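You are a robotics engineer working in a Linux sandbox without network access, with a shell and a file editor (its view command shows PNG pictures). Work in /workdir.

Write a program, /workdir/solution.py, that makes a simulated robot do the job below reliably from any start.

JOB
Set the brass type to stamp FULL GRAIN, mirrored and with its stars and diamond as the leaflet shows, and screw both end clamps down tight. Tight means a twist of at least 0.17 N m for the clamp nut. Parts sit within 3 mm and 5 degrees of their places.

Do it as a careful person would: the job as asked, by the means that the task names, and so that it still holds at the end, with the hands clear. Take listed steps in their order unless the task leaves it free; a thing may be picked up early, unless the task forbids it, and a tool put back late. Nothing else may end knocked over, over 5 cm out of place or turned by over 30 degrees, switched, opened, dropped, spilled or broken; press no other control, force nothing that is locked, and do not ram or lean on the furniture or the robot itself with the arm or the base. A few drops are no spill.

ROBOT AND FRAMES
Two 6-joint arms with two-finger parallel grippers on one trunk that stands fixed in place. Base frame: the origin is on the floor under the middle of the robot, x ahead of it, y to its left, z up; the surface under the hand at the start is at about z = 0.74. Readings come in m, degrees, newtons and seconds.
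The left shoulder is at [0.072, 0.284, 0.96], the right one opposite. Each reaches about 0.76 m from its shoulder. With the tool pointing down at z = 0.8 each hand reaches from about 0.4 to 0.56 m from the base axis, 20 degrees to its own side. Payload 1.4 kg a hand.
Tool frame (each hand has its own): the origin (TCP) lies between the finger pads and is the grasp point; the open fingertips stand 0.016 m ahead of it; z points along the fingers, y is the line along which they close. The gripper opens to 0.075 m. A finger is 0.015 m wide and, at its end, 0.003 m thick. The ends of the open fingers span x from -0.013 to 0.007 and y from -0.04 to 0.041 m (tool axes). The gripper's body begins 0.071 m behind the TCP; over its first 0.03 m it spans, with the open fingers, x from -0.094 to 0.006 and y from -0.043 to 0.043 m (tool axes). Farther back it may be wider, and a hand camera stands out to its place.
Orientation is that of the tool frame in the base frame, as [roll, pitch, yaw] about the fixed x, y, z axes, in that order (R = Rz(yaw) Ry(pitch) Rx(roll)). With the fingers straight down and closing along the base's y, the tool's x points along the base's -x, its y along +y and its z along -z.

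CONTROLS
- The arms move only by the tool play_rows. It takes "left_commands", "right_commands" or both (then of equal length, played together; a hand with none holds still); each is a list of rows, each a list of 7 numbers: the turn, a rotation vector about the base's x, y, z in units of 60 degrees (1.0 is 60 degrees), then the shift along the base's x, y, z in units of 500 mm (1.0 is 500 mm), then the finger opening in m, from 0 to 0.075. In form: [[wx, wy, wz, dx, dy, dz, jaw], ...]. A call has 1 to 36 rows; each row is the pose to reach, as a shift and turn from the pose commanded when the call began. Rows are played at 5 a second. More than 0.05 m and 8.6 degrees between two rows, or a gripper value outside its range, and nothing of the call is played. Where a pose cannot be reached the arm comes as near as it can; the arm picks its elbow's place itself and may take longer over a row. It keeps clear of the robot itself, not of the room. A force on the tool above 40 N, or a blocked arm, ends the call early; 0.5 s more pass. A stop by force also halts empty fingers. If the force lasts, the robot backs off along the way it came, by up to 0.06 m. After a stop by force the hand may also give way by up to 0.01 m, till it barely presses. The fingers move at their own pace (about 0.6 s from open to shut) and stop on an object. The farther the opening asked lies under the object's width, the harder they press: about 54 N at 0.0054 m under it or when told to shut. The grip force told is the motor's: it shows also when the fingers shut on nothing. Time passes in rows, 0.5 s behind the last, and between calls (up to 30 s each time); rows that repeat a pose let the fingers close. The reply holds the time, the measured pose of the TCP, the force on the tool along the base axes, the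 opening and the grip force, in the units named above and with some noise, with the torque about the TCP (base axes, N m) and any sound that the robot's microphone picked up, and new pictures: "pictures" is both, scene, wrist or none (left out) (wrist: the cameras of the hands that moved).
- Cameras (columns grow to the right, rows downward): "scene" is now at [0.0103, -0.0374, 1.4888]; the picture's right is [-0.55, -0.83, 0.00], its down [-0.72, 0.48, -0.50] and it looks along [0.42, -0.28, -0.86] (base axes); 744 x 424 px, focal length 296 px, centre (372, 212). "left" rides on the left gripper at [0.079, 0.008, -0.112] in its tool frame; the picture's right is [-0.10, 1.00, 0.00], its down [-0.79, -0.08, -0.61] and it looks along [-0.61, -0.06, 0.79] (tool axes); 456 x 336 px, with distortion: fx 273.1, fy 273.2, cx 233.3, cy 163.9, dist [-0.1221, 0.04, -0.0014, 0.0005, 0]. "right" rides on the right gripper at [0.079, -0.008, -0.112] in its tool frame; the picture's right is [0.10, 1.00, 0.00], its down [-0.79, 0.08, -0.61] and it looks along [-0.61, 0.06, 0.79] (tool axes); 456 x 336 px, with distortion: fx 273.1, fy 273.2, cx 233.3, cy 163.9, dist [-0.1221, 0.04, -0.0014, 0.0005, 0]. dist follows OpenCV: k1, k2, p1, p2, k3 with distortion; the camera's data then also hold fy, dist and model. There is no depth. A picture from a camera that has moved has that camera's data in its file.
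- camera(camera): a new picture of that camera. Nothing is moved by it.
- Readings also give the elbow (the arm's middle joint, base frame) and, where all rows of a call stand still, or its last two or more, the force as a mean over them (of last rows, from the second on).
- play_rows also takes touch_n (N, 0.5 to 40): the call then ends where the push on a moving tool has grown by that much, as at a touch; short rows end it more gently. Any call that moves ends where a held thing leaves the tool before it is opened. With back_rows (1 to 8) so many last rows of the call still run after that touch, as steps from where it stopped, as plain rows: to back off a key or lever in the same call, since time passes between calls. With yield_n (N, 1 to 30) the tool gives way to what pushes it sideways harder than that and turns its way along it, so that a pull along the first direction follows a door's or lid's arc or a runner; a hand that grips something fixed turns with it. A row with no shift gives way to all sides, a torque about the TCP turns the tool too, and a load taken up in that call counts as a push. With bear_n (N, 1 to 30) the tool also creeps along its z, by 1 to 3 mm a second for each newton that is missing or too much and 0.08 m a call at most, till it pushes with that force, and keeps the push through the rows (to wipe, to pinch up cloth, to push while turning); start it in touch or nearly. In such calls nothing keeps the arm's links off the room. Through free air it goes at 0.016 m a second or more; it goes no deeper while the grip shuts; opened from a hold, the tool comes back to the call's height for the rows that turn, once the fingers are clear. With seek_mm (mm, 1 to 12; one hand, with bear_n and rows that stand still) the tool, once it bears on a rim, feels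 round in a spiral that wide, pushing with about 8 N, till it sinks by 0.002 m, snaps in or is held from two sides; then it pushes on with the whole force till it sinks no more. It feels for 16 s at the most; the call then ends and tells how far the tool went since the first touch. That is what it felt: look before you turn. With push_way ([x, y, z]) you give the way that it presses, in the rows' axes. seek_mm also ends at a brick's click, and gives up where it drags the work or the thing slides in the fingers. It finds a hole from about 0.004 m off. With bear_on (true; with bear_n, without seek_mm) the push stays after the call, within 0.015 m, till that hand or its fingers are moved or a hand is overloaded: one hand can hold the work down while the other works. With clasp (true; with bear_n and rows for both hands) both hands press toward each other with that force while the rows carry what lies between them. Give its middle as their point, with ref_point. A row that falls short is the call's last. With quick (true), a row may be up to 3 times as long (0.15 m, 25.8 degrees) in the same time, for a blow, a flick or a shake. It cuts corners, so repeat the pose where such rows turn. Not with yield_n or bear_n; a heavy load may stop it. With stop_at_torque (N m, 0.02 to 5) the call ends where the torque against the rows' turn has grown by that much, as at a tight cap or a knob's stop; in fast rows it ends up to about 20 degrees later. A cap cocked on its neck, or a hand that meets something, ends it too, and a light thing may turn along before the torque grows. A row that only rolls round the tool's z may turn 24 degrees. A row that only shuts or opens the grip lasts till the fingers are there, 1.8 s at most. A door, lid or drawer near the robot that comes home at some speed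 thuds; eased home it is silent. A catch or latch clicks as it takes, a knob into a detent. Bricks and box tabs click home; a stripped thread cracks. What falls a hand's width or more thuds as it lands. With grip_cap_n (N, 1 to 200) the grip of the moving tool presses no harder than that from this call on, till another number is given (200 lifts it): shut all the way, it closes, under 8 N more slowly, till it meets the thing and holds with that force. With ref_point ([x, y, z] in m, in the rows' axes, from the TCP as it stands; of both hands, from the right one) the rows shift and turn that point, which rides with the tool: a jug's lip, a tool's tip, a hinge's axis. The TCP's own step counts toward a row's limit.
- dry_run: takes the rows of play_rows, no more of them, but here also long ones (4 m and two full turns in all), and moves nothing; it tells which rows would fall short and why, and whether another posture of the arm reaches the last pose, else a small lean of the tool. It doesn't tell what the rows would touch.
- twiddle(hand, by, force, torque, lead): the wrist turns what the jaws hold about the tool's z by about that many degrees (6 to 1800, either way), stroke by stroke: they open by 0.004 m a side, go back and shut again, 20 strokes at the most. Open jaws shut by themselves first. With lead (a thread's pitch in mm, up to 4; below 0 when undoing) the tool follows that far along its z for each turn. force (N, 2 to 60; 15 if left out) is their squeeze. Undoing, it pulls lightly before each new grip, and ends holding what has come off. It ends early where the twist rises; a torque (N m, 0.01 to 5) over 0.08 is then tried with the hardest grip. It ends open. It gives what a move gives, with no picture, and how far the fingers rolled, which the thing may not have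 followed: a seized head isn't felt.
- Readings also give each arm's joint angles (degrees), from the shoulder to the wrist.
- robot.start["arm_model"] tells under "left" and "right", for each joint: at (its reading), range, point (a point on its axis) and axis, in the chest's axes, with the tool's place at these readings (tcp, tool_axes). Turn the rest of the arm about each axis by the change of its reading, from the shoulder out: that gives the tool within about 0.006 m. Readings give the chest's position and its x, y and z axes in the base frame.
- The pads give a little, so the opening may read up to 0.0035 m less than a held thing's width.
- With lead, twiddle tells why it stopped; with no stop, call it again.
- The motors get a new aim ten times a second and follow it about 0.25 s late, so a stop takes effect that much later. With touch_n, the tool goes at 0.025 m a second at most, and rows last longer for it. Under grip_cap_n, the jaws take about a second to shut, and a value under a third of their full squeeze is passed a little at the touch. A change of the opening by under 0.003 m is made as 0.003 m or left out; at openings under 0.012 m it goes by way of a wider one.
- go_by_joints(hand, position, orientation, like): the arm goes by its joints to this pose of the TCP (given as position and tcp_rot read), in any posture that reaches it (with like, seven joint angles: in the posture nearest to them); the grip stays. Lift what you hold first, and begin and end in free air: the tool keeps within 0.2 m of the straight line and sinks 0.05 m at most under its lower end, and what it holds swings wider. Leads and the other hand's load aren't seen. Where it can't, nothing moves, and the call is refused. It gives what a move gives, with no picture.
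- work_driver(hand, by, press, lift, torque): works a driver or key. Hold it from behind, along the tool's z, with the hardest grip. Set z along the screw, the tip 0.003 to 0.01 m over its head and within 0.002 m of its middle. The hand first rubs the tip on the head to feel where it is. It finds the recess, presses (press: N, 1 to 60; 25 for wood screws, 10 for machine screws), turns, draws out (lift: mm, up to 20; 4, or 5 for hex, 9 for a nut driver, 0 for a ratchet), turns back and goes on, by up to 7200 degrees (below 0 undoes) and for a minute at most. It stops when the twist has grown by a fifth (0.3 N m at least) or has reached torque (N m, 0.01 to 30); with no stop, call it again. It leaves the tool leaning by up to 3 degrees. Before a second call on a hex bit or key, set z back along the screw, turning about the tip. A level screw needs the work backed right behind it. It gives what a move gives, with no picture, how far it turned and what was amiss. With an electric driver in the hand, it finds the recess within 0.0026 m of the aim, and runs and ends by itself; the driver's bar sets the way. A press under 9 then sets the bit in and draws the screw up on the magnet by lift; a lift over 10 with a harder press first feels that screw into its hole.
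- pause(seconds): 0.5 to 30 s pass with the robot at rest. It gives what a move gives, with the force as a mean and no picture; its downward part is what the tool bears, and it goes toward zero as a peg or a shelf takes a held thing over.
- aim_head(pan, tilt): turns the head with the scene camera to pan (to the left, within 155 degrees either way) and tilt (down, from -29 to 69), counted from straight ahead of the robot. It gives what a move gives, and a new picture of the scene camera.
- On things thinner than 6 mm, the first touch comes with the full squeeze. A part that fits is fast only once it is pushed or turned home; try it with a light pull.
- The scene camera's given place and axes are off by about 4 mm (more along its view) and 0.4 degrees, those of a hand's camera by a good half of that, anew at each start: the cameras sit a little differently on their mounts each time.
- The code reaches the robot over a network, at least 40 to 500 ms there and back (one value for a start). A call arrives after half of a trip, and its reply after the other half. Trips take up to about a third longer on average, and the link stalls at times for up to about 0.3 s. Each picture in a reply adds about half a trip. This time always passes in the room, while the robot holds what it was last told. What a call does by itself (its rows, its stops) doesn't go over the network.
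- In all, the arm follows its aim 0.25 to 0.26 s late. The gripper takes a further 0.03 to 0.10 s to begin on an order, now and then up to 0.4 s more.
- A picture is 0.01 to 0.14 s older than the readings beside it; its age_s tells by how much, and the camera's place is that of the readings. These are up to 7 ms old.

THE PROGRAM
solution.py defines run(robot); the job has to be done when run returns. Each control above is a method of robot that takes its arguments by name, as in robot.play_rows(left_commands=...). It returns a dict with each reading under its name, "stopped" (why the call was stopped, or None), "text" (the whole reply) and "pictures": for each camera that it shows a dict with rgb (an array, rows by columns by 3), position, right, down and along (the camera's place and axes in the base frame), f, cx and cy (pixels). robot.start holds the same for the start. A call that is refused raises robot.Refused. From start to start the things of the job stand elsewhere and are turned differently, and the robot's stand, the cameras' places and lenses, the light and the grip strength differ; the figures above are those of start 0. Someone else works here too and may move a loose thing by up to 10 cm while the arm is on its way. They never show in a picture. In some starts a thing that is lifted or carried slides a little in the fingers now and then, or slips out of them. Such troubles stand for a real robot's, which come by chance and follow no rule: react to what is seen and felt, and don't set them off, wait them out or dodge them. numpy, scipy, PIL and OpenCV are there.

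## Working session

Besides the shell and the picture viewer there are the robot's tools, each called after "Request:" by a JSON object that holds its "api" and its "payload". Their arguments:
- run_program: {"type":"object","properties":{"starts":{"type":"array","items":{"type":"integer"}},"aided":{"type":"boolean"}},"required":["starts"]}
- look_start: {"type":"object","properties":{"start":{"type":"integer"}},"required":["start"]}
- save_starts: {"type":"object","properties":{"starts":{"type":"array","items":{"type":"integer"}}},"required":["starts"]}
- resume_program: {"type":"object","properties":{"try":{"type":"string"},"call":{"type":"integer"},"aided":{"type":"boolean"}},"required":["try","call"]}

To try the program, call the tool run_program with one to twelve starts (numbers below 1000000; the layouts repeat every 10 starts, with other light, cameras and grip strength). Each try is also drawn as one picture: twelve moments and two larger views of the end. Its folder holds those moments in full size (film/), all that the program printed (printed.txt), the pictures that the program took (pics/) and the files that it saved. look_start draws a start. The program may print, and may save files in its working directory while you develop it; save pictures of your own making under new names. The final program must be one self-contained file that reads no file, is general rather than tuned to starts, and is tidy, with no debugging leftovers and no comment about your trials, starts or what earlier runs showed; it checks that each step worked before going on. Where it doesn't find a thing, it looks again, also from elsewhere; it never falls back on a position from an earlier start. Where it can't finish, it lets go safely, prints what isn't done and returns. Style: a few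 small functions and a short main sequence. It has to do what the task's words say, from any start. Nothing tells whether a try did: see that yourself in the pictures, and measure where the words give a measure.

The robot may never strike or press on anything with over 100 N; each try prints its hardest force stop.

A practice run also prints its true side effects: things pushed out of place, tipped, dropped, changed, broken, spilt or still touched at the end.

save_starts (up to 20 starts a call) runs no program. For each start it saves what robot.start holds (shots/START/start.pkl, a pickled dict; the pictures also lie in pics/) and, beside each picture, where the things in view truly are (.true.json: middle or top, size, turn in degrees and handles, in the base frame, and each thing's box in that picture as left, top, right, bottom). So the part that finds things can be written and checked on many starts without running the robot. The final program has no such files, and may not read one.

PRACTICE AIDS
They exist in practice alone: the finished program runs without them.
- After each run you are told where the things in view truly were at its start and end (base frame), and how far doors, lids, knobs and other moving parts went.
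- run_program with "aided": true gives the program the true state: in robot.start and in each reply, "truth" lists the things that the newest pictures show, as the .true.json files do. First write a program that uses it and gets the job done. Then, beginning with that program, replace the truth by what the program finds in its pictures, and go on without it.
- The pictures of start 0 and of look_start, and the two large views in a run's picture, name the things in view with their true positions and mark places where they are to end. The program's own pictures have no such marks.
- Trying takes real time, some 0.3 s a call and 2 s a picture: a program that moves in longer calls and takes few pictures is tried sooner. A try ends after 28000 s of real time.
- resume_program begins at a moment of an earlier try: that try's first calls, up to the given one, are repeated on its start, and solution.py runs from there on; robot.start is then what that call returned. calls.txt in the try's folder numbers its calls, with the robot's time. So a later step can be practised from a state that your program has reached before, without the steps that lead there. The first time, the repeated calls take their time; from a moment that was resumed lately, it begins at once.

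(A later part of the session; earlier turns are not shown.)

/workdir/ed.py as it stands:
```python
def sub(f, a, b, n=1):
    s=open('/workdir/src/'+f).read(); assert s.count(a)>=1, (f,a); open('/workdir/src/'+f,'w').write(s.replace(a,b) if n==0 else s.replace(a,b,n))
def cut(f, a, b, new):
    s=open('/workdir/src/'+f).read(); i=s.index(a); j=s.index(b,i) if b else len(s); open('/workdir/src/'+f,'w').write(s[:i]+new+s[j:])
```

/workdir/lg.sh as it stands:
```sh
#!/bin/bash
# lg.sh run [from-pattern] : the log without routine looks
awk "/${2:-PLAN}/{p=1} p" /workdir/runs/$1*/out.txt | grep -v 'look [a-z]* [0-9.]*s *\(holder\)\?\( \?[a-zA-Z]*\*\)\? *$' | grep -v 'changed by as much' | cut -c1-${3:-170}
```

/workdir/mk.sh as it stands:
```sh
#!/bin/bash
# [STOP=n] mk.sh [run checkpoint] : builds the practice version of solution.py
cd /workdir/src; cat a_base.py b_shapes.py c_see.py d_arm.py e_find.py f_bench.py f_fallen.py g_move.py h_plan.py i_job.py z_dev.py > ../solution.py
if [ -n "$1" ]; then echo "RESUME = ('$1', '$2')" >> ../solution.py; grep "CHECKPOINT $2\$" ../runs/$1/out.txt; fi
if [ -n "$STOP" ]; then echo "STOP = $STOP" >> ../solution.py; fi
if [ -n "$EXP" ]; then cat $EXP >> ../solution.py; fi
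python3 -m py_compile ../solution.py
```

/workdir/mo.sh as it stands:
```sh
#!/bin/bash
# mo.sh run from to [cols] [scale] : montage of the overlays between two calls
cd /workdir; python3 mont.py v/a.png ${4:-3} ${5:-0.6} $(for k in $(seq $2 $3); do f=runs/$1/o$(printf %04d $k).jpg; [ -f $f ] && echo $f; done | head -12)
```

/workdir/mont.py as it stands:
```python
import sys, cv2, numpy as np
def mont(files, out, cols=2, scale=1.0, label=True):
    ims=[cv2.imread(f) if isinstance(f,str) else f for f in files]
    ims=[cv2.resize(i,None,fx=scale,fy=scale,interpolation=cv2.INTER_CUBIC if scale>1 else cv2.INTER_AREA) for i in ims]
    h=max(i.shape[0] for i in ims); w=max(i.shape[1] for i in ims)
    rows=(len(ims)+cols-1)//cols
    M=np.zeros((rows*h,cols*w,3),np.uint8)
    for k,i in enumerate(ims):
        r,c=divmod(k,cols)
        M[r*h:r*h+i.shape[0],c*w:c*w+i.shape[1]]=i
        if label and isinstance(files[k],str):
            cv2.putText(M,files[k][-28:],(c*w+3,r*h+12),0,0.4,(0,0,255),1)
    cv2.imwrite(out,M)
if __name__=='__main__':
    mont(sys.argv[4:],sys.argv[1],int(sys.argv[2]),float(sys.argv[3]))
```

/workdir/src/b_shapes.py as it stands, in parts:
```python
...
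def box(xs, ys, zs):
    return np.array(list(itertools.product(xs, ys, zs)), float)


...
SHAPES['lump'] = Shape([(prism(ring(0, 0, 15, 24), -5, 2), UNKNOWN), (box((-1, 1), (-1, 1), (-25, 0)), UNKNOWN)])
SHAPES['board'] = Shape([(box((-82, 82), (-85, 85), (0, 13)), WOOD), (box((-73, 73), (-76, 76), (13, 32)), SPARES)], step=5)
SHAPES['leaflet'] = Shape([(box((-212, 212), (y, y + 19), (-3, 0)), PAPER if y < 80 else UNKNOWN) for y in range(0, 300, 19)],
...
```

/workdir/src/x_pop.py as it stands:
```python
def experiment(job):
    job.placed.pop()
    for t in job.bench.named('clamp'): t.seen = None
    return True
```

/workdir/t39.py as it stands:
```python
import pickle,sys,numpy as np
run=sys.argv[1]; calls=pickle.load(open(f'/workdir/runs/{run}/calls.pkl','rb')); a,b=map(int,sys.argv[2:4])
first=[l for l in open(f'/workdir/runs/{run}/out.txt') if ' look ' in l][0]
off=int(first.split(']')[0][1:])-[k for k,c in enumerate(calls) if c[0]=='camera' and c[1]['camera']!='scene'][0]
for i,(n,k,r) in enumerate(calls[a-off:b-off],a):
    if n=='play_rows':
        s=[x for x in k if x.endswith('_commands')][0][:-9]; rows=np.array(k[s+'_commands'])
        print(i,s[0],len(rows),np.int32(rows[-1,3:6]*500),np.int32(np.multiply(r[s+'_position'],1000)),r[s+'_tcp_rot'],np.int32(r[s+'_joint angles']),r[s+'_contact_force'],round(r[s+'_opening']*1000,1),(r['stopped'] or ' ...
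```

```bash
cd /workdir; ./lg.sh 060_start3156 . 150 | grep -v 'align\|slide\|holding\|^ ' | head -60
```

```text
[608] CHECKPOINT 12
[610] HOME 24 24 0.0 0.0
[612] HOME 24 24 0.0 0.0
[614] HOME 24 24 0.0 0.0
[614] TROUBLE the clamp is not in its place
[614] CHECKPOINT t614
[621] look right 0.6s holder star?(-4.4,-3.0,-0.3,y-0,t1/0)
[631] VOTES [459.42 -97.8  783.  ] 1.6725819 5
[631] FALLEN clamp 0.24385007 [471.39 -88.22 764.46] [0.86 0.49 0.17] -76.36633761893772
[631] DISLODGE right 1.1 [ -0. -13.  -2.] 0.0 -90.00000000000001
[634] look right 0.4s holder star?(-4.4,-2.9,-0.3,y-0,t1/0)
[640] grip error [ 0.64 -0.75  0.59  0.14 -0.04  0.14] opening 5.5 30 0
[642] in hand False [ -12.36   -0.     -1.41 -127.26  127.26   -0.04]
[646] look right 0.4s holder N?(-4.3,-38.3,13.9,y4,t0/90)
[648] set down [-0.63 -0.63  5.48 -0.17  0.25  0.44]
[651] look right 1.6s holder A?(-4.0,-24.5,-0.2,y-0,t0/0) N?(-4.2,-38.3,13.9,y4,t0/90)
[655] look left 0.9s holder star?(-3.7,-30.8,27.8,y6,t1/90) N?(-4.2,-38.3,13.9,y4,t0/90)
[657] look left 1.2s holder star?(-3.7,-30.8,27.8,y6,t1/90) A?(-4.0,-24.6,-0.2,y-0,t0/0) diamond?(-3.9,-24.8,-0.2,y1,t0/0) N?(-4.2,-38.3,13.9,y4,t0/90
[659] look left 0.5s holder star?(-3.7,-30.8,27.8,y6,t1/90) F?(-4.1,-25.1,-0.2,y-1,t0/0) L?(-4.7,-25.1,-0.2,y0,t0/0)
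[661] look left 1.2s holder R?(-3.8,-24.5,-0.1,y-0,t1/0) star?(-3.7,-30.8,27.8,y6,t1/90) A?(-4.0,-24.6,-0.2,y-0,t0/0) G?(-3.9,-25.0,-0.1,y0,t0/0) L?(-
[664] look left 0.9s holder star?(-3.7,-30.8,27.8,y6,t1/90) N?(-4.2,-38.3,13.9,y4,t0/90)
[664] VOTES [417.67 106.3  807.  ] 0.8742206 5
[666] look left 0.9s holder star?(-3.7,-30.8,27.8,y6,t1/90) A?(-4.0,-24.6,-0.2,y-0,t0/0) I?(-3.9,-24.8,-0.0,y1,t0/0) N?(-4.2,-38.3,13.9,y4,t0/90)
[668] look left 1.0s holder N?(-4.2,-38.3,13.9,y4,t0/90)
[672] look left 0.9s holder star?(-3.7,-30.9,27.8,y6,t1/90) G?(-3.9,-25.0,-0.1,y0,t0/0) N?(-4.2,-38.3,13.9,y4,t0/90)
[674] look left 1.2s holder star?(-3.7,-30.9,27.8,y6,t1/90) N?(-4.3,-38.3,13.9,y4,t0/90)
[676] look left 1.1s holder star?(-3.7,-30.9,27.8,y6,t1/90) N?(-4.3,-38.4,13.9,y4,t0/90)
[676] VOTES [435.52 152.77 807.  ] 0.62266356 5
[678] look left 1.0s holder R?(-3.8,-24.6,-0.1,y-0,t1/0) star?(-3.7,-30.9,27.8,y6,t1/90) A?(-4.0,-24.6,-0.2,y-0,t0/0) N?(-4.2,-38.4,13.9,y4,t0/90)
[681] look left 1.0s holder star?(-3.7,-30.9,27.8,y6,t1/90) N?(-4.2,-38.4,13.9,y4,t0/90)
[683] look left 1.0s holder star?(-3.7,-30.9,27.8,y6,t1/90) F?(-4.1,-25.1,-0.2,y-1,t0/0) diamond?(-3.9,-24.9,-0.2,y1,t0/0) L?(-4.1,-11.8,-0.1,y0,t1/0)
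[685] look left 1.3s holder star?(-4.4,-24.9,-0.3,y-0,t1/0) R?(-3.8,-24.6,-0.1,y-0,t1/0) star?(-3.7,-30.9,27.8,y6,t1/90) A?(-4.0,-24.7,-0.2,y-0,t0/0) 
[687] look left 1.1s holder R?(-3.9,-24.6,-0.1,y-0,t1/0) star?(-3.7,-31.0,27.8,y6,t1/90) A?(-4.0,-24.7,-0.2,y-0,t0/0) G?(-3.9,-25.1,-0.1,y0,t0/0) N?(-
[687] VOTES [414.59  65.4  744.  ] 0.0 5
[689] look left 1.9s holder star?(-4.4,-24.9,-0.3,y-0,t1/0) F?(-4.1,-25.1,-0.2,y-1,t0/0) L?(-4.7,-25.1,-0.2,y0,t0/0) L?(-4.1,-11.8,-0.1,y0,t1/0) +clam
[689] PLAN clamp right merit 0.23 width 4 tilt 26 52 [-23.     8.52  21.93] [  -1.76 -128.07    1.87    4.16   15.67  149.44]
[698] grip error [-0.83  0.07  1.02  0.03 -0.14 -0.04] opening 5.2 4 -3
[700] look right 0.3s clamp*(-5.1,-1.7,-0.8,y-0,t90/89)
[700] in hand True [ 14.51  22.87  20.1  -85.55 -89.81  53.42]
[704] look right 0.6s holder U?(-4.1,-24.7,-0.2,y-0,t0/0) R?(-3.9,-24.6,-0.1,y-0,t1/0) A?(-4.0,-24.7,-0.2,y-0,t0/0) diamond?(-3.9,-24.9,-0.2,y1,t0/0) 
[706] set down [ 2.13 -0.28 -1.23 -0.43 -0.91 -0.08]
[709] look right 2.6s holder star?(-4.4,-24.9,-0.3,y-0,t1/0) R?(-3.9,-24.6,-0.1,y-0,t1/0) star?(-3.7,-31.0,27.7,y6,t1/90) A?(-4.0,-24.7,-0.2,y-0,t0/0)
[716] look right 2.0s holder +clamp(-4.6,-1.5,-0.0,y0,t0/0)
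[716] VOTES [316.84  19.32 795.  ] 0.87335247 2
[716] PLAN clamp right merit 0.27 width 22 tilt 32 32 [-13.04  -0.    39.72] final
[726] grip error [-0.84 -1.01 -0.22  0.24  0.02  0.06] opening 21.3 22 0
[727]   STOPPED play_rows stopped in row 3 (right hand): the held thing left the tool; the commanded pose is now the measured one
[727] TROUBLE the part slipped out of the fingers
[727] CHECKPOINT t727
[733] look left 2.0s holder N?(-4.3,-38.4,13.8,y4,t0/90) +clamp(-4.6,-1.1,-0.0,y-1,t0/0)
[733] PLAN clamp right merit -0.05 width 22 tilt 8 8 [-16.39   0.    38.26] final
[736] look right 0.4s holder U?(-4.1,-24.7,-0.2,y-0,t0/0) G?(-3.9,-25.0,-0.1,y0,t0/0) F?(-4.1,-25.1,-0.2,y-1,t0/0) L?(-4.7,-25.1,-0.2,y0,t0/0) diamond
[738] look right 0.4s holder L?(-4.7,-25.0,-0.2,y0,t0/0) diamond?(-3.9,-24.8,-0.2,y1,t0/0) L?(-4.2,-11.8,-0.1,y0,t1/0)
[743] grip error [ 0.16 -0.07 -0.3   0.05 -0.04  0.1 ] opening 20.8 22 0
[745] look right 0.4s holder L?(-4.7,-25.0,-0.2,y0,t0/0) L?(-4.2,-11.8,-0.1,y0,t1/0) clamp*(-5.2,-1.6,-0.2,y-0,t0/0)
[745] in hand True [-21.67   0.22  35.34   0.73 172.13   0.05]
[749] look right 0.5s holder star?(-4.4,-24.9,-0.3,y-0,t1/0) U?(-4.1,-24.7,-0.2,y-0,t0/0) F?(-4.1,-25.0,-0.2,y-1,t0/0) L?(-4.7,-25.0,-0.2,y0,t0/0)
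[751] look right 0.5s holder star?(-4.4,-24.9,-0.3,y-0,t1/0) U?(-4.1,-24.7,-0.2,y-0,t0/0) F?(-4.1,-25.0,-0.2,y-1,t0/0) L?(-4.7,-25.0,-0.2,y0,t0/0)
[752] look right 0.5s holder star?(-4.4,-24.9,-0.3,y-0,t1/0) U?(-4.1,-24.7,-0.2,y-0,t0/0) F?(-4.1,-25.0,-0.2,y-1,t0/0) L?(-4.7,-25.0,-0.2,y0,t0/0)
[754] look right 0.5s holder star?(-4.4,-24.9,-0.3,y-0,t1/0) U?(-4.1,-24.7,-0.2,y-0,t0/0) F?(-4.1,-25.0,-0.2,y-1,t0/0) L?(-4.7,-25.0,-0.2,y0,t0/0)
```

```bash
cd /workdir; ./mo.sh 060_start3156 621 651 4 0.42; python3 t39.py 060_start3156 638 648 2>&1 | cut -c1-170 | head -14
```

```text
638 r 14 [0 0 0] [449 -87 781] [176.7, 1.9, -179.8] [25 54  0 70 52 87 25] [0.1, 1.3, -0.1] 40.3  
640 r 2 [0 0 0] [427 -82 785] [174.7, -3.1, -178.2] [25 54  0 71 55 83 24] [-3.0, 6.0, 1.9] 5.5  
641 r 3 [ 0  0 24] [445 -88 804] [176.2, 1.2, -179.4] [25 51  0 69 55 87 24] [-0.4, 0.4, -1.2] 5.2  
643 r 1 [ 0  0 15] [447 -87 819] [176.7, 1.4, -179.4] [25 51  0 67 58 87 24] [-0.9, -1.0, -2.0] 5.2  
644 r 16 [-107  117    0] [339  28 820] [-179.9, 4.1, -90.7] [ 52  46   0  75  54  87 -37] [0.2, -0.3, -0.4] 5.2  
645 r 1 [  0   1 -26] [339  31 797] [-179.4, 4.5, -89.7] [ 52  48   0  77  50  87 -37] [0.1, -0.4, 0.8] 5.2  
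647 r 4 [ -1   0 -26] [338  29 769] [-179.9, 4.0, -89.3] [ 52  51   0  78  46  87 -38] [-0.5, 0.7, 0.2] 5.2  
```

View /workdir/v/a.png

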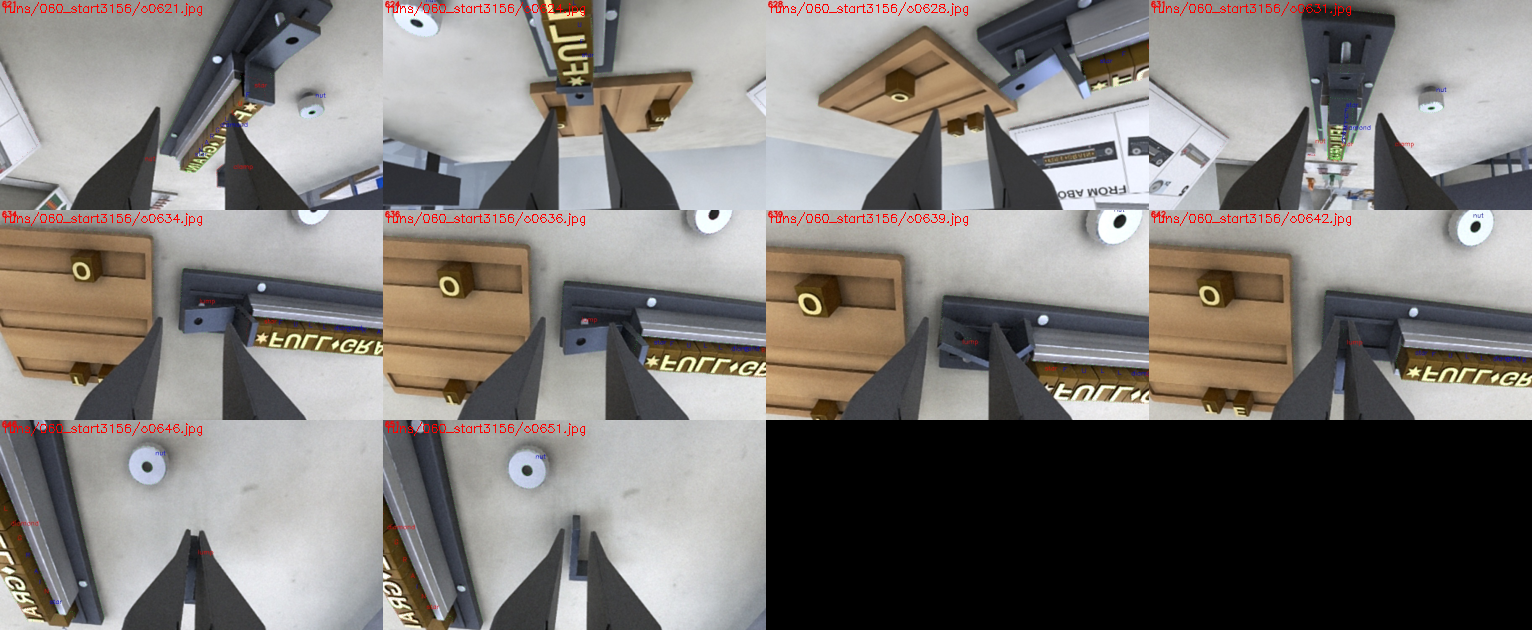

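```bash
cd /workdir; python3 - <<'E'
from ed import *
sub('b_shapes.py', "SHAPES['board'] =", "SHAPES['lump'].corners = box(range(-45, 46, 15), range(-45, 46, 15), (-40, 2))  # How far it may stick out when carried.\nSHAPES['board'] =")
E
EXP=x_pop.py STOP=14 ./mk.sh 059_start3156 13
```

```text
[608] CHECKPOINT 13
```

Request:
{"api": "resume_program", "payload": {"try": "059_start3156", "call": 608, "aided": true}}

```text
start 3156: the program ran to its end; ended at 1574 s after 134 calls; force stops 0; side effects: none; picture: runs/061_start3156/film.png
truly, at the start (base frame, m): star type middle [0.617, 0.022, 0.752], turned 5.0 degrees; letter f type middle [0.567, -0.01, 0.752], turned 24.0 degrees; letter u type middle [0.617, -0.244, 0.752], turned 112.0 degrees; letter l type middle [0.541, 0.094, 0.752], turned 119.0 degrees; letter l type middle [0.39, 0.083, 0.752], turned 138.0 degrees; diamond type middle [0.532, 0.18, 0.752], turned 112.0 degrees; letter g type middle [0.386, -0.068, 0.752], turned -100.0 degrees; letter r type middle [0.624, -0.142, 0.752], turned -31.0 degrees; letter a type middle [0.512, -0.093, 0.752], turned -153.0 degrees; letter i type middle [0.72, -0.214, 0.752], turned -80.0 degrees; letter n type middle [0.25, -0.224, 0.752], turned -4.0 degrees; star type middle [0.366, -0.349, 0.752], turned 36.0 degrees; end clamp middle [0.369, 0.193, 0.757], turned -89.0 degrees; end clamp middle [0.625, -0.044, 0.757], turned 97.0 degrees; clamp nut middle [0.379, -0.018, 0.751], turned 162.0 degrees; letter o type middle [0.438, -0.184, 0.761], turned -90.0 degrees
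truly, at the end (base frame, m): star type middle [0.47, 0.102, 0.786], turned -90.0 degrees; letter f type middle [0.47, -0.029, 0.786], turned -90.0 degrees; letter u type middle [0.47, -0.015, 0.786], turned -90.0 degrees; letter l type middle [0.47, 0.011, 0.786], turned -90.0 degrees; letter l type middle [0.47, -0.002, 0.786], turned -90.0 degrees; diamond type middle [0.47, 0.022, 0.786], turned 90.0 degrees; letter g type middle [0.47, 0.034, 0.786], turned -90.0 degrees; letter r type middle [0.47, 0.05, 0.786], turned -90.0 degrees; letter a type middle [0.47, 0.065, 0.786], turned -90.0 degrees; letter i type middle [0.47, 0.077, 0.786], turned -90.0 degrees; letter n type middle [0.47, 0.089, 0.786], turned -90.0 degrees; star type middle [0.47, -0.042, 0.786], turned 89.0 degrees; end clamp middle [0.47, -0.075, 0.769], turned -91.0 degrees; end clamp middle [0.469, 0.135, 0.769], turned 90.0 degrees; clamp nut middle [0.379, -0.018, 0.751], turned 162.0 degrees; clamp nut middle [0.522, 0.237, 0.751], turned 141.0 degrees
 if tag == STOP: raise KeyError('stop')
                    ^^^^^^^^^^^^^^^^^^^^^^
KeyError: 'stop'
```

```bash
cd /workdir; ./lg.sh 061_start3156 . 130 | grep -v 'align\|slide\|holding\|^ \|\] look' | head -40
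```

```text
[608] CHECKPOINT 12
[610] HOME 24 24 0.0 0.0
[612] HOME 24 24 0.0 0.0
[614] HOME 24 24 0.0 0.0
[614] TROUBLE the clamp is not in its place
[614] CHECKPOINT t614
[631] VOTES [459.42 -97.81 783.  ] 1.7026198 5
[631] FALLEN clamp 0.43165216 [472.44 -86.04 769.65] [0.44 0.87 0.23] -106.31064735759932
[631] DISLODGE right 1.1 [ -0. -13.  -2.] 0.0 -90.00000000000001
[641] grip error [-0.16  0.12  0.68 -0.24 -0.11  0.02] opening 6.8 30 0
[643] in hand False [ -13.16   -0.     -1.32 -127.22  127.22   -0.13]
[649] set down [ 0.23  1.11 10.97  0.08 -0.    0.24]
[657] VOTES [338.25  61.2  756.  ] 0.68264997 2
[657] PLAN clamp right merit 0.08 width 4 tilt 26 52 [-23.     8.52  21.93] [  -1.76 -128.07    1.87    4.14   15.67  149.45]
[667] grip error [-0.08 -0.14 -0.02  0.2  -0.    0.08] opening 5.2 4 -3
[669] in hand True [ 14.53  22.82  18.62 -85.45 -89.77  53.58]
[675] set down [ 2.87 -0.42 -1.25 -0.46 -1.21  0.21]
[684] VOTES [317.03  19.44 795.  ] 0.8865996 2
[684] PLAN clamp right merit 0.27 width 22 tilt 32 32 [-13.04  -0.    39.72] final
[692] grip error [-0.42 -0.04  1.13  0.13 -0.09  0.06] opening 21.3 22 0
[694] in hand True [  31.71    0.07   28.   -172.89    0.08   49.59]
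[710] down [ -0.24  -1.24 -10.45  -0.13  -0.14   0.19] [-1.4, -0.8, 4.2]
[713] HOME 24 24 1.0 0.0
[713] placed True [ 0. -0.  0.  0.  0. -0.]
[713] CHECKPOINT 13
[713] PLAN clamp left merit 0.32 width 22 tilt 4 4 [-17.68   0.    38.67] final
[722] grip error [ 0.26  0.78  0.51 -0.14  0.12 -0.05] opening 21.1 22 0
[724] in hand True [-20.39   0.28  37.83   0.16 176.16   0.01]
[736] down [-0.5  -1.02 -5.3  -0.09 -0.03 -0.08] [0.6, 0.7, 3.1]
[739] placed False [ 0.  0.  0.  0. -0. -0.]
[742] HOME 24 24 1.0 0.0
[742] CHECKPOINT 14
[742] Traceback (most recent call last):
KeyError: 'stop'
```

```bash
cd /workdir; ls; cat fin.sh mk.sh ov.sh lg.sh; wc -l src/*.py; ls runs | tail -30
```

```text
__pycache__
body.py
cal0.py
cal1.py
cal2.py
cal3.py
dev.py
ds
dump.py
ed.py
fin.sh
geo1.py
geo2.py
gl1.py
gl2.py
glyphs.pkl
hp.pkl
kin.py
lg.sh
lib0.py
mk.sh
mo.sh
mont.py
old
out.txt
ov.sh
pics
replay.py
rp
rp2.py
rp3.py
rp4.py
rp_057_start2054
rp_057_start2077
rp_057_start2088
rp_059_start3134
rp_059_start3145
rp_059_start3156
rp_059_start3167
runs
runs_005_start12.pkl
runs_005_start5.pkl
safe_053.py
seg0.py
shots
solution.py
src
start0
t0.py
t1.py
t10.py
t11.py
t12.py
t13.py
t14.py
t15.py
t16.py
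t17.py
t18.py
t19.py
t2.py
t20.py
t21.py
t22.py
t23.py
t24.py
t25.py
t26.py
t27.py
t28.py
t29.py
t3.py
t30.py
t31.py
t32.py
t33.py
t34.py
t35.py
t36.py
t37.py
t38.py
t39.py
t4.py
t40.py
t41.py
t42.py
t43.py
t44.py
t45.py
t46.py
t47.py
t48.py
t49.py
t5.py
t50.py
t51.py
t6.py
t7.py
t8.py
t9.py
v
vis0.py
zoom.py
#!/bin/bash
# builds the final solution.py
cd /workdir/src; python3 - <<'P'
import re
parts=[open(f+'.py').read().strip('\n') for f in 'a_base b_shapes c_see d_arm e_find f_bench f_fallen g_move h_plan i_job'.split()]
s='\n\n\n'.join(parts)+'\n'
s=re.sub(r'(?m)^ *log\(.*\n','',s)
open('../solution.py','w').write(s)
P
cd ..; python3 -m py_compile solution.py; python3 -m pyflakes solution.py 2>/dev/null; wc -l solution.py; awk 'length>130' solution.py | wc -l
#!/bin/bash
# [STOP=n] mk.sh [run checkpoint] : builds the practice version of solution.py
cd /workdir/src; cat a_base.py b_shapes.py c_see.py d_arm.py e_find.py f_bench.py f_fallen.py g_move.py h_plan.py i_job.py z_dev.py > ../solution.py
if [ -n "$1" ]; then echo "RESUME = ('$1', '$2')" >> ../solution.py; grep "CHECKPOINT $2\$" ../runs/$1/out.txt; fi
if [ -n "$STOP" ]; then echo "STOP = $STOP" >> ../solution.py; fi
if [ -n "$EXP" ]; then cat $EXP >> ../solution.py; fi
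python3 -m py_compile ../solution.py
#!/bin/bash
# ov.sh run : short overview
for d in /workdir/runs/$1*; do echo "== $d"; grep -h 'TROUBLE\|FALLEN\|slid \|HOPELESS\|FINISHED\|TIGHT\|Error\|placed False\|STOPPED' $d/out.txt | grep -v 'torque\|twist' | cut -c1-${2:-130} | head -${3:-25}; done
#!/bin/bash
# lg.sh run [from-pattern] : the log without routine looks
awk "/${2:-PLAN}/{p=1} p" /workdir/runs/$1*/out.txt | grep -v 'look [a-z]* [0-9.]*s *\(holder\)\?\( \?[a-zA-Z]*\*\)\? *$' | grep -v 'changed by as much' | cut -c1-${3:-170}
   130 src/a_base.py
   180 src/b_shapes.py
   239 src/c_see.py
    90 src/d_arm.py
    93 src/e_find.py
   187 src/f_bench.py
    73 src/f_fallen.py
   161 src/g_move.py
   180 src/h_plan.py
   400 src/i_job.py
    34 src/x_dbg.py
    20 src/x_drop.py
    30 src/x_drop2.py
    32 src/x_exp.py
    18 src/x_nut.py
     4 src/x_pop.py
    20 src/x_seek.py
    17 src/x_settle.py
    59 src/x_survey.py
   111 src/z_dev.py
  2078 total
049_start129
050_start122
051_start120
051_start121
051_start135
052_start135
053_start2001
053_start2012
053_start2023
053_start2036
054_start135
055_start120
056_start121
057_start2040
057_start2054
057_start2065
057_start2077
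057_start2088
057_start2099
058_start2065
059_start3101
059_start3112
059_start3123
059_start3134
059_start3145
059_start3156
059_start3167
059_start3179
060_start3156
061_start3156
```

```bash
cd /workdir/src; cat a_base.py b_shapes.py
```

```text
"""Sets FULL GRAIN in the type holder and screws both end clamps down.

Lengths are in mm and angles in degrees; poses are 4 x 4 matrices. The arms' readings are some
degrees off, so a Kalman filter learns their errors, together with the places of the things, from
the edges that the hand cameras see. Every grasp is planned against a model of the table.
"""
import functools
import itertools
from collections import namedtuple

import cv2
import numpy as np
from numpy.linalg import inv, norm
from scipy.ndimage import find_objects, label
from scipy.spatial import ConvexHull
from scipy.spatial.transform import Rotation

TABLE_Z = 740.0


class Trouble(Exception):
    """A step did not work out, and may be tried again."""


class Hopeless(Exception):
    """The job cannot be finished."""


# ---------------------------------------------------------------- poses

def pose(xyz=(0, 0, 0), turn=(0, 0, 0)):
    """The pose with this position and this rotation vector."""
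    m = np.eye(4)
    m[:3, :3] = cv2.Rodrigues(np.radians(np.array(turn, float)))[0]
    m[:3, 3] = xyz
    return m


def six(m):
    """Position and rotation vector of a pose."""
    return np.r_[m[:3, 3], Rotation.from_matrix(m[:3, :3]).as_rotvec(degrees=True)]


def spin(axis, angle):
    """The turn about the x, y or z axis (0, 1, 2), for one angle or for many."""
    a = np.radians(angle)
    m = np.tile(np.eye(4), np.shape(a) + (1, 1))
    i, j = (axis + 1) % 3, (axis + 2) % 3
    m[..., i, i] = m[..., j, j] = np.cos(a)
    m[..., j, i], m[..., i, j] = np.sin(a), -np.sin(a)
    return m


def shift(x=0.0, y=0.0, z=0.0):
    m = np.eye(4)
    m[:3, 3] = x, y, z
    return m


def nudged(m, change):
    """The pose shifted, and turned about its own origin, along the outer axes."""
    out = pose(turn=change[3:]) @ m
    out[:3, 3] = m[:3, 3] + change[:3]
    return out


def between(a, b):
    """The change that nudges pose a to pose b."""
    return np.r_[b[:3, 3] - a[:3, 3], six(b @ inv(a))[3:]]


def apply(m, points):
    return points @ np.swapaxes(m[..., :3, :3], -1, -2) + (m[:3, 3] if m.ndim == 2 else m[..., None, :3, 3])


def heading(m):
    return np.degrees(np.arctan2(m[1, 0], m[0, 0]))


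def tilt(m):
    return np.degrees(np.arccos(np.clip(m[2, 2], -1, 1)))


def far(point, others):
    return all(norm(point - other) > 18 for other in others)


def unit(v):
    return v / (norm(v, axis=-1, keepdims=True) + 1e-12)


# ---------------------------------------------------------------- kinematics

DOWN = spin(1, 180)
AXES = 2, 1, 1, 1, 2, 0
LINKS = [shift(20), shift(z=264) @ spin(1, -90), shift(245, 0, 60), shift(74.1), shift(),
         spin(1, 90) @ shift(44, 0, 166.2)]
LOWEST, HIGHEST = np.array([[-120, -60, 32, -86, -80, -115], [120, 115, 165, 86, 80, 115.0]])


def chain(root, q):
    """The frames of the six joints and, last, that of the tool."""
    frames = [root]
    for k in range(6):
        frames.append(frames[-1] @ spin(AXES[k], q[..., k]) @ LINKS[k])
    return frames


def joints(root, tool):
    """The joint angles for one or many poses of the tool; the elbow is under 15 if out of reach."""
    tool = inv(root) @ tool
    wrist = tool[..., :3, 3] - 44 * tool[..., :3, 0] - 166.2 * tool[..., :3, 2]
    yaw = np.degrees(np.arctan2(wrist[..., 1], wrist[..., 0]))
    hand = spin(2, -yaw) @ tool
    side, pitch = np.arcsin(hand[..., 1, 2]), np.arctan2(-hand[..., 2, 2], hand[..., 0, 2])
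    out = np.hypot(wrist[..., 0], wrist[..., 1]) - 20 - 74.1 * np.cos(pitch)
    up = wrist[..., 2] + 74.1 * np.sin(pitch)
    upper, fore = 264, np.hypot(245, 60)
    bend = np.arccos(np.clip((out ** 2 + up ** 2 - upper ** 2 - fore ** 2) / (2 * upper * fore), -1, 1))
    lift = np.arctan2(out, up) - np.arctan2(fore * np.sin(bend), upper + fore * np.cos(bend))
    elbow = bend + np.arctan2(60, 245)
    rest = spin(2, -np.degrees(side)) @ spin(1, -np.degrees(pitch)) @ hand
    roll = np.arctan2(rest[..., 2, 1], rest[..., 1, 1])
    return np.stack([yaw, *np.degrees([lift, elbow, pitch - lift - elbow + np.pi / 2, side, roll])], -1)


def leeway(q):
    """How far the joints are from the ends of their useful ranges."""
    return np.minimum(q - LOWEST, HIGHEST - q).min(-1)

# ---------------------------------------------------------------- shapes

TABLE, DARK, STEEL, FLANK, BRASS, GLYPH, CAP, WOOD, SPARES, PAPER, UNKNOWN = range(11)
# How each stuff shows in the features of a picture: its cool or warm tint, and whether it is also bright.
LOOKS = np.float32([(0, 0), (1, 0), (.3, 0), (.4, 0), (-1, 0), (-1, 1.5), (.9, 1), (-1, .3), (-1, .3), (.8, 0), (0, 0)])
CONTRAST = np.zeros((11, 11, 3), np.float32)  # Colour weights that rise by about 1 from one stuff to the other.
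for (_a, _b), _w in {(BRASS, TABLE): (0, 0, 1), (BRASS, STEEL): (0, 0, 1.6), (BRASS, DARK): (-5, 0, 5),
                     (BRASS, GLYPH): (0, 1, 0), (DARK, TABLE): (1.1, .4, -.5), (DARK, STEEL): (.6, .6, .6),
                     (DARK, CAP): (.4, .4, .4), (TABLE, CAP): (-3, 0, 3.4), (STEEL, CAP): (-3, 0, 3.4), (WOOD, TABLE): (-.8, 0, 1.7),
                     (TABLE, PAPER): (-2.5, 0, 2.5), (BRASS, FLANK): (-2, 0, 3), (BRASS, PAPER): (-2, 0, 2.6)}.items():
    CONTRAST[_a, _b], CONTRAST[_b, _a] = _w, np.negative(_w)


def prism(outline, low, high):
    return np.array([(x, y, z) for z in (low, high) for x, y in outline], float)


def box(xs, ys, zs):
    return np.array(list(itertools.product(xs, ys, zs)), float)


def ring(x, y, radius, corners=16):
    a = np.arange(corners) * 2 * np.pi / corners
    return np.c_[x + radius * np.cos(a), y + radius * np.sin(a)]


class Shape:
    """Convex solids (corners, stuff), held by the first, and level outlines on them (outline, height, stuff inside, outside)."""

    def __init__(self, solids, marks=(), step=2.0):
        self.solids, self.marks = [corners for corners, _ in solids], marks
        self.stuff = np.array([stuff for _, stuff in solids])
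        self.corners = np.vstack(self.solids)
        self.middle = (self.corners.min(0) + self.corners.max(0)) / 2
        self.radius = norm(self.corners - self.middle, axis=1).max()
        hulls = [ConvexHull(corners) for corners in self.solids]
        faces = [np.unique(hull.equations.round(5), axis=0) for hull in hulls]
        self.planes = np.array([np.resize(f, (max(map(len, faces)), 4)) for f in faces])
        lines = [(*line, k, self.stuff[k], -1) for k, hull in enumerate(hulls) for line in self.creases(hull)]
        for outline, z, inner, outer in marks:
            way = np.sign(cv2.contourArea(np.float32(outline), True))
            corners = np.c_[outline, np.full(len(outline), z)]
            for a, b in zip(corners, np.roll(corners, -1, 0)):
                out = unit(np.cross(b - a, (0, 0, way)))
                lines.append((a, b, out * 1e-6 + (0, 0, 1), out * 1e-6 - (0, 0, 1), -1, inner, outer))
        samples = [(a + (b - a) * (k + .5) / n, unit(b - a), *rest) for a, b, *rest in lines
                   for n in [max(1, int(norm(b - a) / step))] for k in range(n)]
        self.at, self.along, self.face1, self.face2, self.owner, self.inner, self.outer = map(np.array, zip(*samples))

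    @staticmethod
    def creases(hull):
        for k, (facet, others) in enumerate(zip(hull.simplices, hull.neighbors)):
            for opposite, other in enumerate(others):
                one, two = hull.equations[[k, other], :3]
                if other > k and one @ two < 0.999:
                    yield *hull.points[np.delete(facet, opposite)], one, two

    def hits(self, eye, rays):
        """For each ray and solid, at how many ray lengths the ray enters it."""
        slope = (rays @ self.planes[..., :3].reshape(-1, 3).T).reshape(len(rays), *self.planes.shape[:2])
        steps = -(self.planes[..., :3] @ eye + self.planes[..., 3]) / (slope + 1e-12)
        enter, leave = np.where(slope < 0, steps, -np.inf).max(2), np.where(slope < 0, np.inf, steps).min(2)
        return np.where((enter < leave) & (enter > 0), enter, np.inf)

    def laid(self, up):
        """The pose in which it lies on the table, over the origin, with this direction of its own upward."""
        turn = spin(1, -np.degrees(np.arctan2(np.hypot(*up[:2]), up[2]))) @ spin(2, -np.degrees(np.arctan2(up[1], up[0])))
        return shift(*-apply(turn, self.middle)[:2], TABLE_Z - apply(turn, self.corners)[:, 2].min()) @ turn

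    def resting(self, place):
        """The pose in which it lies on the face that is lowest at this pose."""
        ups = -ConvexHull(self.corners).equations[:, :3].round(6) + 0.0
        return self.laid(ups[np.argmax(ups @ place[2, :3])])

    def distance(self, points):
        """About how far the points lie outside the shape."""
        return (points @ self.planes[..., :3].reshape(-1, 3).T + self.planes[..., 3].ravel()).reshape(
            len(points), *self.planes.shape[:2]).max(2).min(1)


# Width of each type, and its sign as it prints (outlines in 0.096 mm, holes after a bar).
TYPES = {
    'star': (12, '0,54 12,21 47,27 24,0 47,-27 12,-21 0,-54 -12,-21 -47,-27 -24,0 -47,27 -12,21'),
    'diamond': (9, '0,52 33,0 0,-52 -33,0'),
    'F': (13, '-52,-70 -52,70 52,70 52,47 -23,47 -23,4 50,4 50,-19 -23,-19 -23,-70'),
    'U': (14, '-61,70 -32,70 -32,-16 -24,-40 0,-49 24,-40 32,-16 32,70 61,70 61,-17 53,-47 32,-66 0,-72 '
              '-32,-66 -53,-47 -61,-17'),
    'L': (13, '-52,70 -23,70 -23,-47 52,-47 52,-70 -52,-70'),
    'G': (15, '64,34 48,60 4,72 -35,64 -60,39 -68,0 -60,-39 -35,-64 4,-72 40,-66 68,-48 68,4 6,4 6,-18 42,-18 '
              '42,-37 4,-49 -28,-36 -39,0 -28,36 4,49 27,43 38,27'),
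    'R': (16, '-64,-70 -64,70 10,70 37,65 54,49 59,27 52,3 27,-12 64,-70 31,-70 -1,-16 -35,-16 -35,-70|'
              '-35,6 7,6 24,12 29,26 24,41 6,47 -35,47'),
    'A': (16, '-68,-70 -17,70 17,70 68,-70 39,-70 26,-34 -26,-34 -39,-70|-19,-12 0,48 19,-12'),
    'I': (8, '-15,-70 -15,70 15,70 15,-70'),
    'N': (14, '-60,-70 -60,70 -26,70 34,-38 34,70 60,70 60,-70 26,-70 -34,38 -34,-70'),
    'E': (14, '-57,-70 -57,70 53,70 53,47 -28,47 -28,12 47,12 47,-10 -28,-10 -28,-47 57,-47 57,-70'),
    'T': (15, '-60,70 60,70 60,47 15,47 15,-70 -15,-70 -15,47 -60,47'),
    'O': (16, '0,72 37,64 61,39 70,0 61,-39 37,-64 0,-72 -37,-64 -61,-39 -70,0 -61,39 -37,64|'
              '0,49 30,36 40,0 30,-36 0,-49 -30,-36 -40,0 -30,36')}
TEXT = ['star', *'FULL', 'diamond', *'GRAIN', 'star']
TYPE_HEIGHT, SHOULDER = 23.0, 21.3
BASE_TOP, FLOOR, WALL_TOP, CHANNEL_END, STUD, STUD_TOP = 12.0, 34.0, 42.0, 79.3, 118.0, 33.5
FOOT, HOLE, THREAD_TOP, SLIDE = 6.0, 13.0, 24.0, 11.0
PAD_FRONT, PAD_BACK, TIP = 7.0, -3.5, 16.0


def glyph(name):
    """The mirrored outlines of a sign, as seen on its type from above."""
    return [np.array([p.split(',') for p in loop.split()], float) * (-.096, .096) for loop in TYPES[name][1].split('|')]


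def type_shape(name):
    half = TYPES[name][0] / 2
    return Shape([(box((-half, half), (-10, 10), (0, SHOULDER)), BRASS)],
                 [(loop, TYPE_HEIGHT, *((BRASS, GLYPH) if k else (GLYPH, BRASS))) for k, loop in enumerate(glyph(name))])


def holder_shape():
    solids = [(box((-137.7, 137.7), (-29.7, 29.7), (0, BASE_TOP)), DARK)]
    for ys, top in ((-10.5, 10.5), FLOOR), ((-16.4, -10.5), WALL_TOP), ((10.5, 16.4), WALL_TOP):
        solids += [(box((-CHANNEL_END, CHANNEL_END), ys, zs), stuff)
                   for zs, stuff in (((BASE_TOP, top - .2), FLANK), ((top - .2, top), STEEL))]
    solids += [(prism(ring(x, 0, 3, 10), BASE_TOP, STUD_TOP), STEEL) for x in (-STUD, STUD)]
    return Shape(solids, [(ring(x, y, 3.5, 8), BASE_TOP + 1, STEEL, DARK) for x in (-68, 68) for y in (-24, 24)], step=3)


def nut_shape(disc=None, hole=None):
    """A nut shines where it faces up: on a disc round its hole, at these heights, or else on the x side of its barrels."""
    barrels = (12.2, 10, 22), (6, 0, 10)
    solids = [(prism(ring(0, 0, radius), *ends), STEEL) for radius, *ends in barrels]
    if disc:
        return Shape(solids, [(ring(0, 0, 11.8), disc, CAP, TABLE), (ring(0, 0, 3.3, 24), hole, DARK, CAP)])
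    return Shape(solids + [(prism([ring(0, 0, radius + out)[k + i] for out in (.2, -.3) for i in (0, 1)], low - .1, high + .1), CAP)
                           for radius, low, high in barrels for k in range(-2, 2)])


def finger_solids(side, opening):
    """A finger in the tool frame: its pointed end and its thick root."""
    levels = [(TIP, PAD_BACK, 0, 2.85), (-11, -28.3, .3, 7.6), (-60, -107, 5.5, 28)]
    rings = [box((PAD_FRONT, back), side * (opening / 2 + np.array(ys)), (z,)) for z, back, *ys in levels]
    return [np.vstack(rings[:2]), np.vstack(rings[1:])]


def fingers(opening):
    return Shape([pair for side in (1, -1) for pair in zip(finger_solids(side, opening), (DARK, UNKNOWN))], step=1.5)


@functools.cache
def hand_points(shut, opened):
    """Points all over the hand, with the room that its fingers sweep between two openings."""
    points = [(x, side * y, z) for z in (16, 14, 12, 9, 6, 3, 0, -4, -8, -13, -19, -26, -35, -46) for side in (1, -1)
              for back, thick in [[np.interp(z, (-46, -11, TIP), ends) for ends in ((-85, -28.3, PAD_BACK), (22, 7.6, 2.85))]]
              for x in np.linspace(back, PAD_FRONT, 4 + (16 - z) // 8) for y in np.linspace(shut / 2, opened / 2 + thick, 3)]
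    return np.vstack([points, box(np.linspace(-98, 10, 7), np.linspace(-62, 62, 8), (-55, -105)),
                      apply(shift(85, 0, -118) @ spin(1, -38), box((-22, 0, 22), (-26, -9, 9, 26), (-22, -7, 7, 22))),
                      box((20, 35, 50), (-10, 10), [-95]), box((-85, -44, -3), (-40, 0, 40), (-170, -240))])


SHAPES = {name: type_shape(name) for name in TYPES}
SHAPES['holder'] = holder_shape()
SHAPES['clamp'] = Shape([(box((-25, -21), (-11, 11), (FOOT, 34)), DARK), (box((-25, 25), (-11, 11), (0, FOOT)), DARK)])
SHAPES['upturned clamp'] = Shape([(solid, DARK) for solid in SHAPES['clamp'].solids[::-1]])
SHAPES['nut'] = nut_shape(22, 22)
SHAPES['upturned nut'] = nut_shape(10, 0)
SHAPES['lying nut'] = nut_shape()
SHAPES['lump'] = Shape([(prism(ring(0, 0, 15, 24), -5, 2), UNKNOWN), (box((-1, 1), (-1, 1), (-25, 0)), UNKNOWN)])
SHAPES['lump'].corners = box(range(-45, 46, 15), range(-45, 46, 15), (-40, 2))  # How far it may stick out when carried.
SHAPES['board'] = Shape([(box((-82, 82), (-85, 85), (0, 13)), WOOD), (box((-73, 73), (-76, 76), (13, 32)), SPARES)], step=5)
SHAPES['leaflet'] = Shape([(box((-212, 212), (y, y + 19), (-3, 0)), PAPER if y < 80 else UNKNOWN) for y in range(0, 300, 19)],
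                          [(box(xs, ys, [0])[[0, 1, 3, 2], :2], 0, BRASS, PAPER) for xs, ys in (
                              ((-77, -24), (180, 207)), ((22, 80), (182, 204)), ((-64, 14), (74, 85)), ((88, 168), (57, 69)))], step=8)
SHAPES['chest'] = Shape([(box((-150, 162), (-420, 420), (0, 160)), UNKNOWN)], step=500)
SHAPES['surroundings'] = Shape([(box(*sides), UNKNOWN) for sides in (
    ((-900, -385), (-120, 130), (0, 80)), ((-900, -385), (130, 600), (0, 255)), ((570, 900), (-600, 600), (0, 255)))], step=500)
PARTS = TEXT + ['clamp', 'nut'] * 2
PERIOD = dict.fromkeys(SHAPES, 360) | dict.fromkeys(['star', 'diamond', *'INO'], 180) | {'nut': 15, 'upturned nut': 15}  # Of the symmetry.
# How clamps and nuts can come to rest: the shape that they show, and which direction of it points up.
POSTURES = [('clamp', (0, 0, 1)), ('clamp', (0, 1, 0)), ('clamp', (0, -1, 0)), ('upturned clamp', (1, 0, 0)),
            ('upturned clamp', (-28, 0, -46)), ('nut', (0, 0, 1)), ('lying nut', (1, 0, 0)), ('upturned nut', (0, 0, -1))]
```

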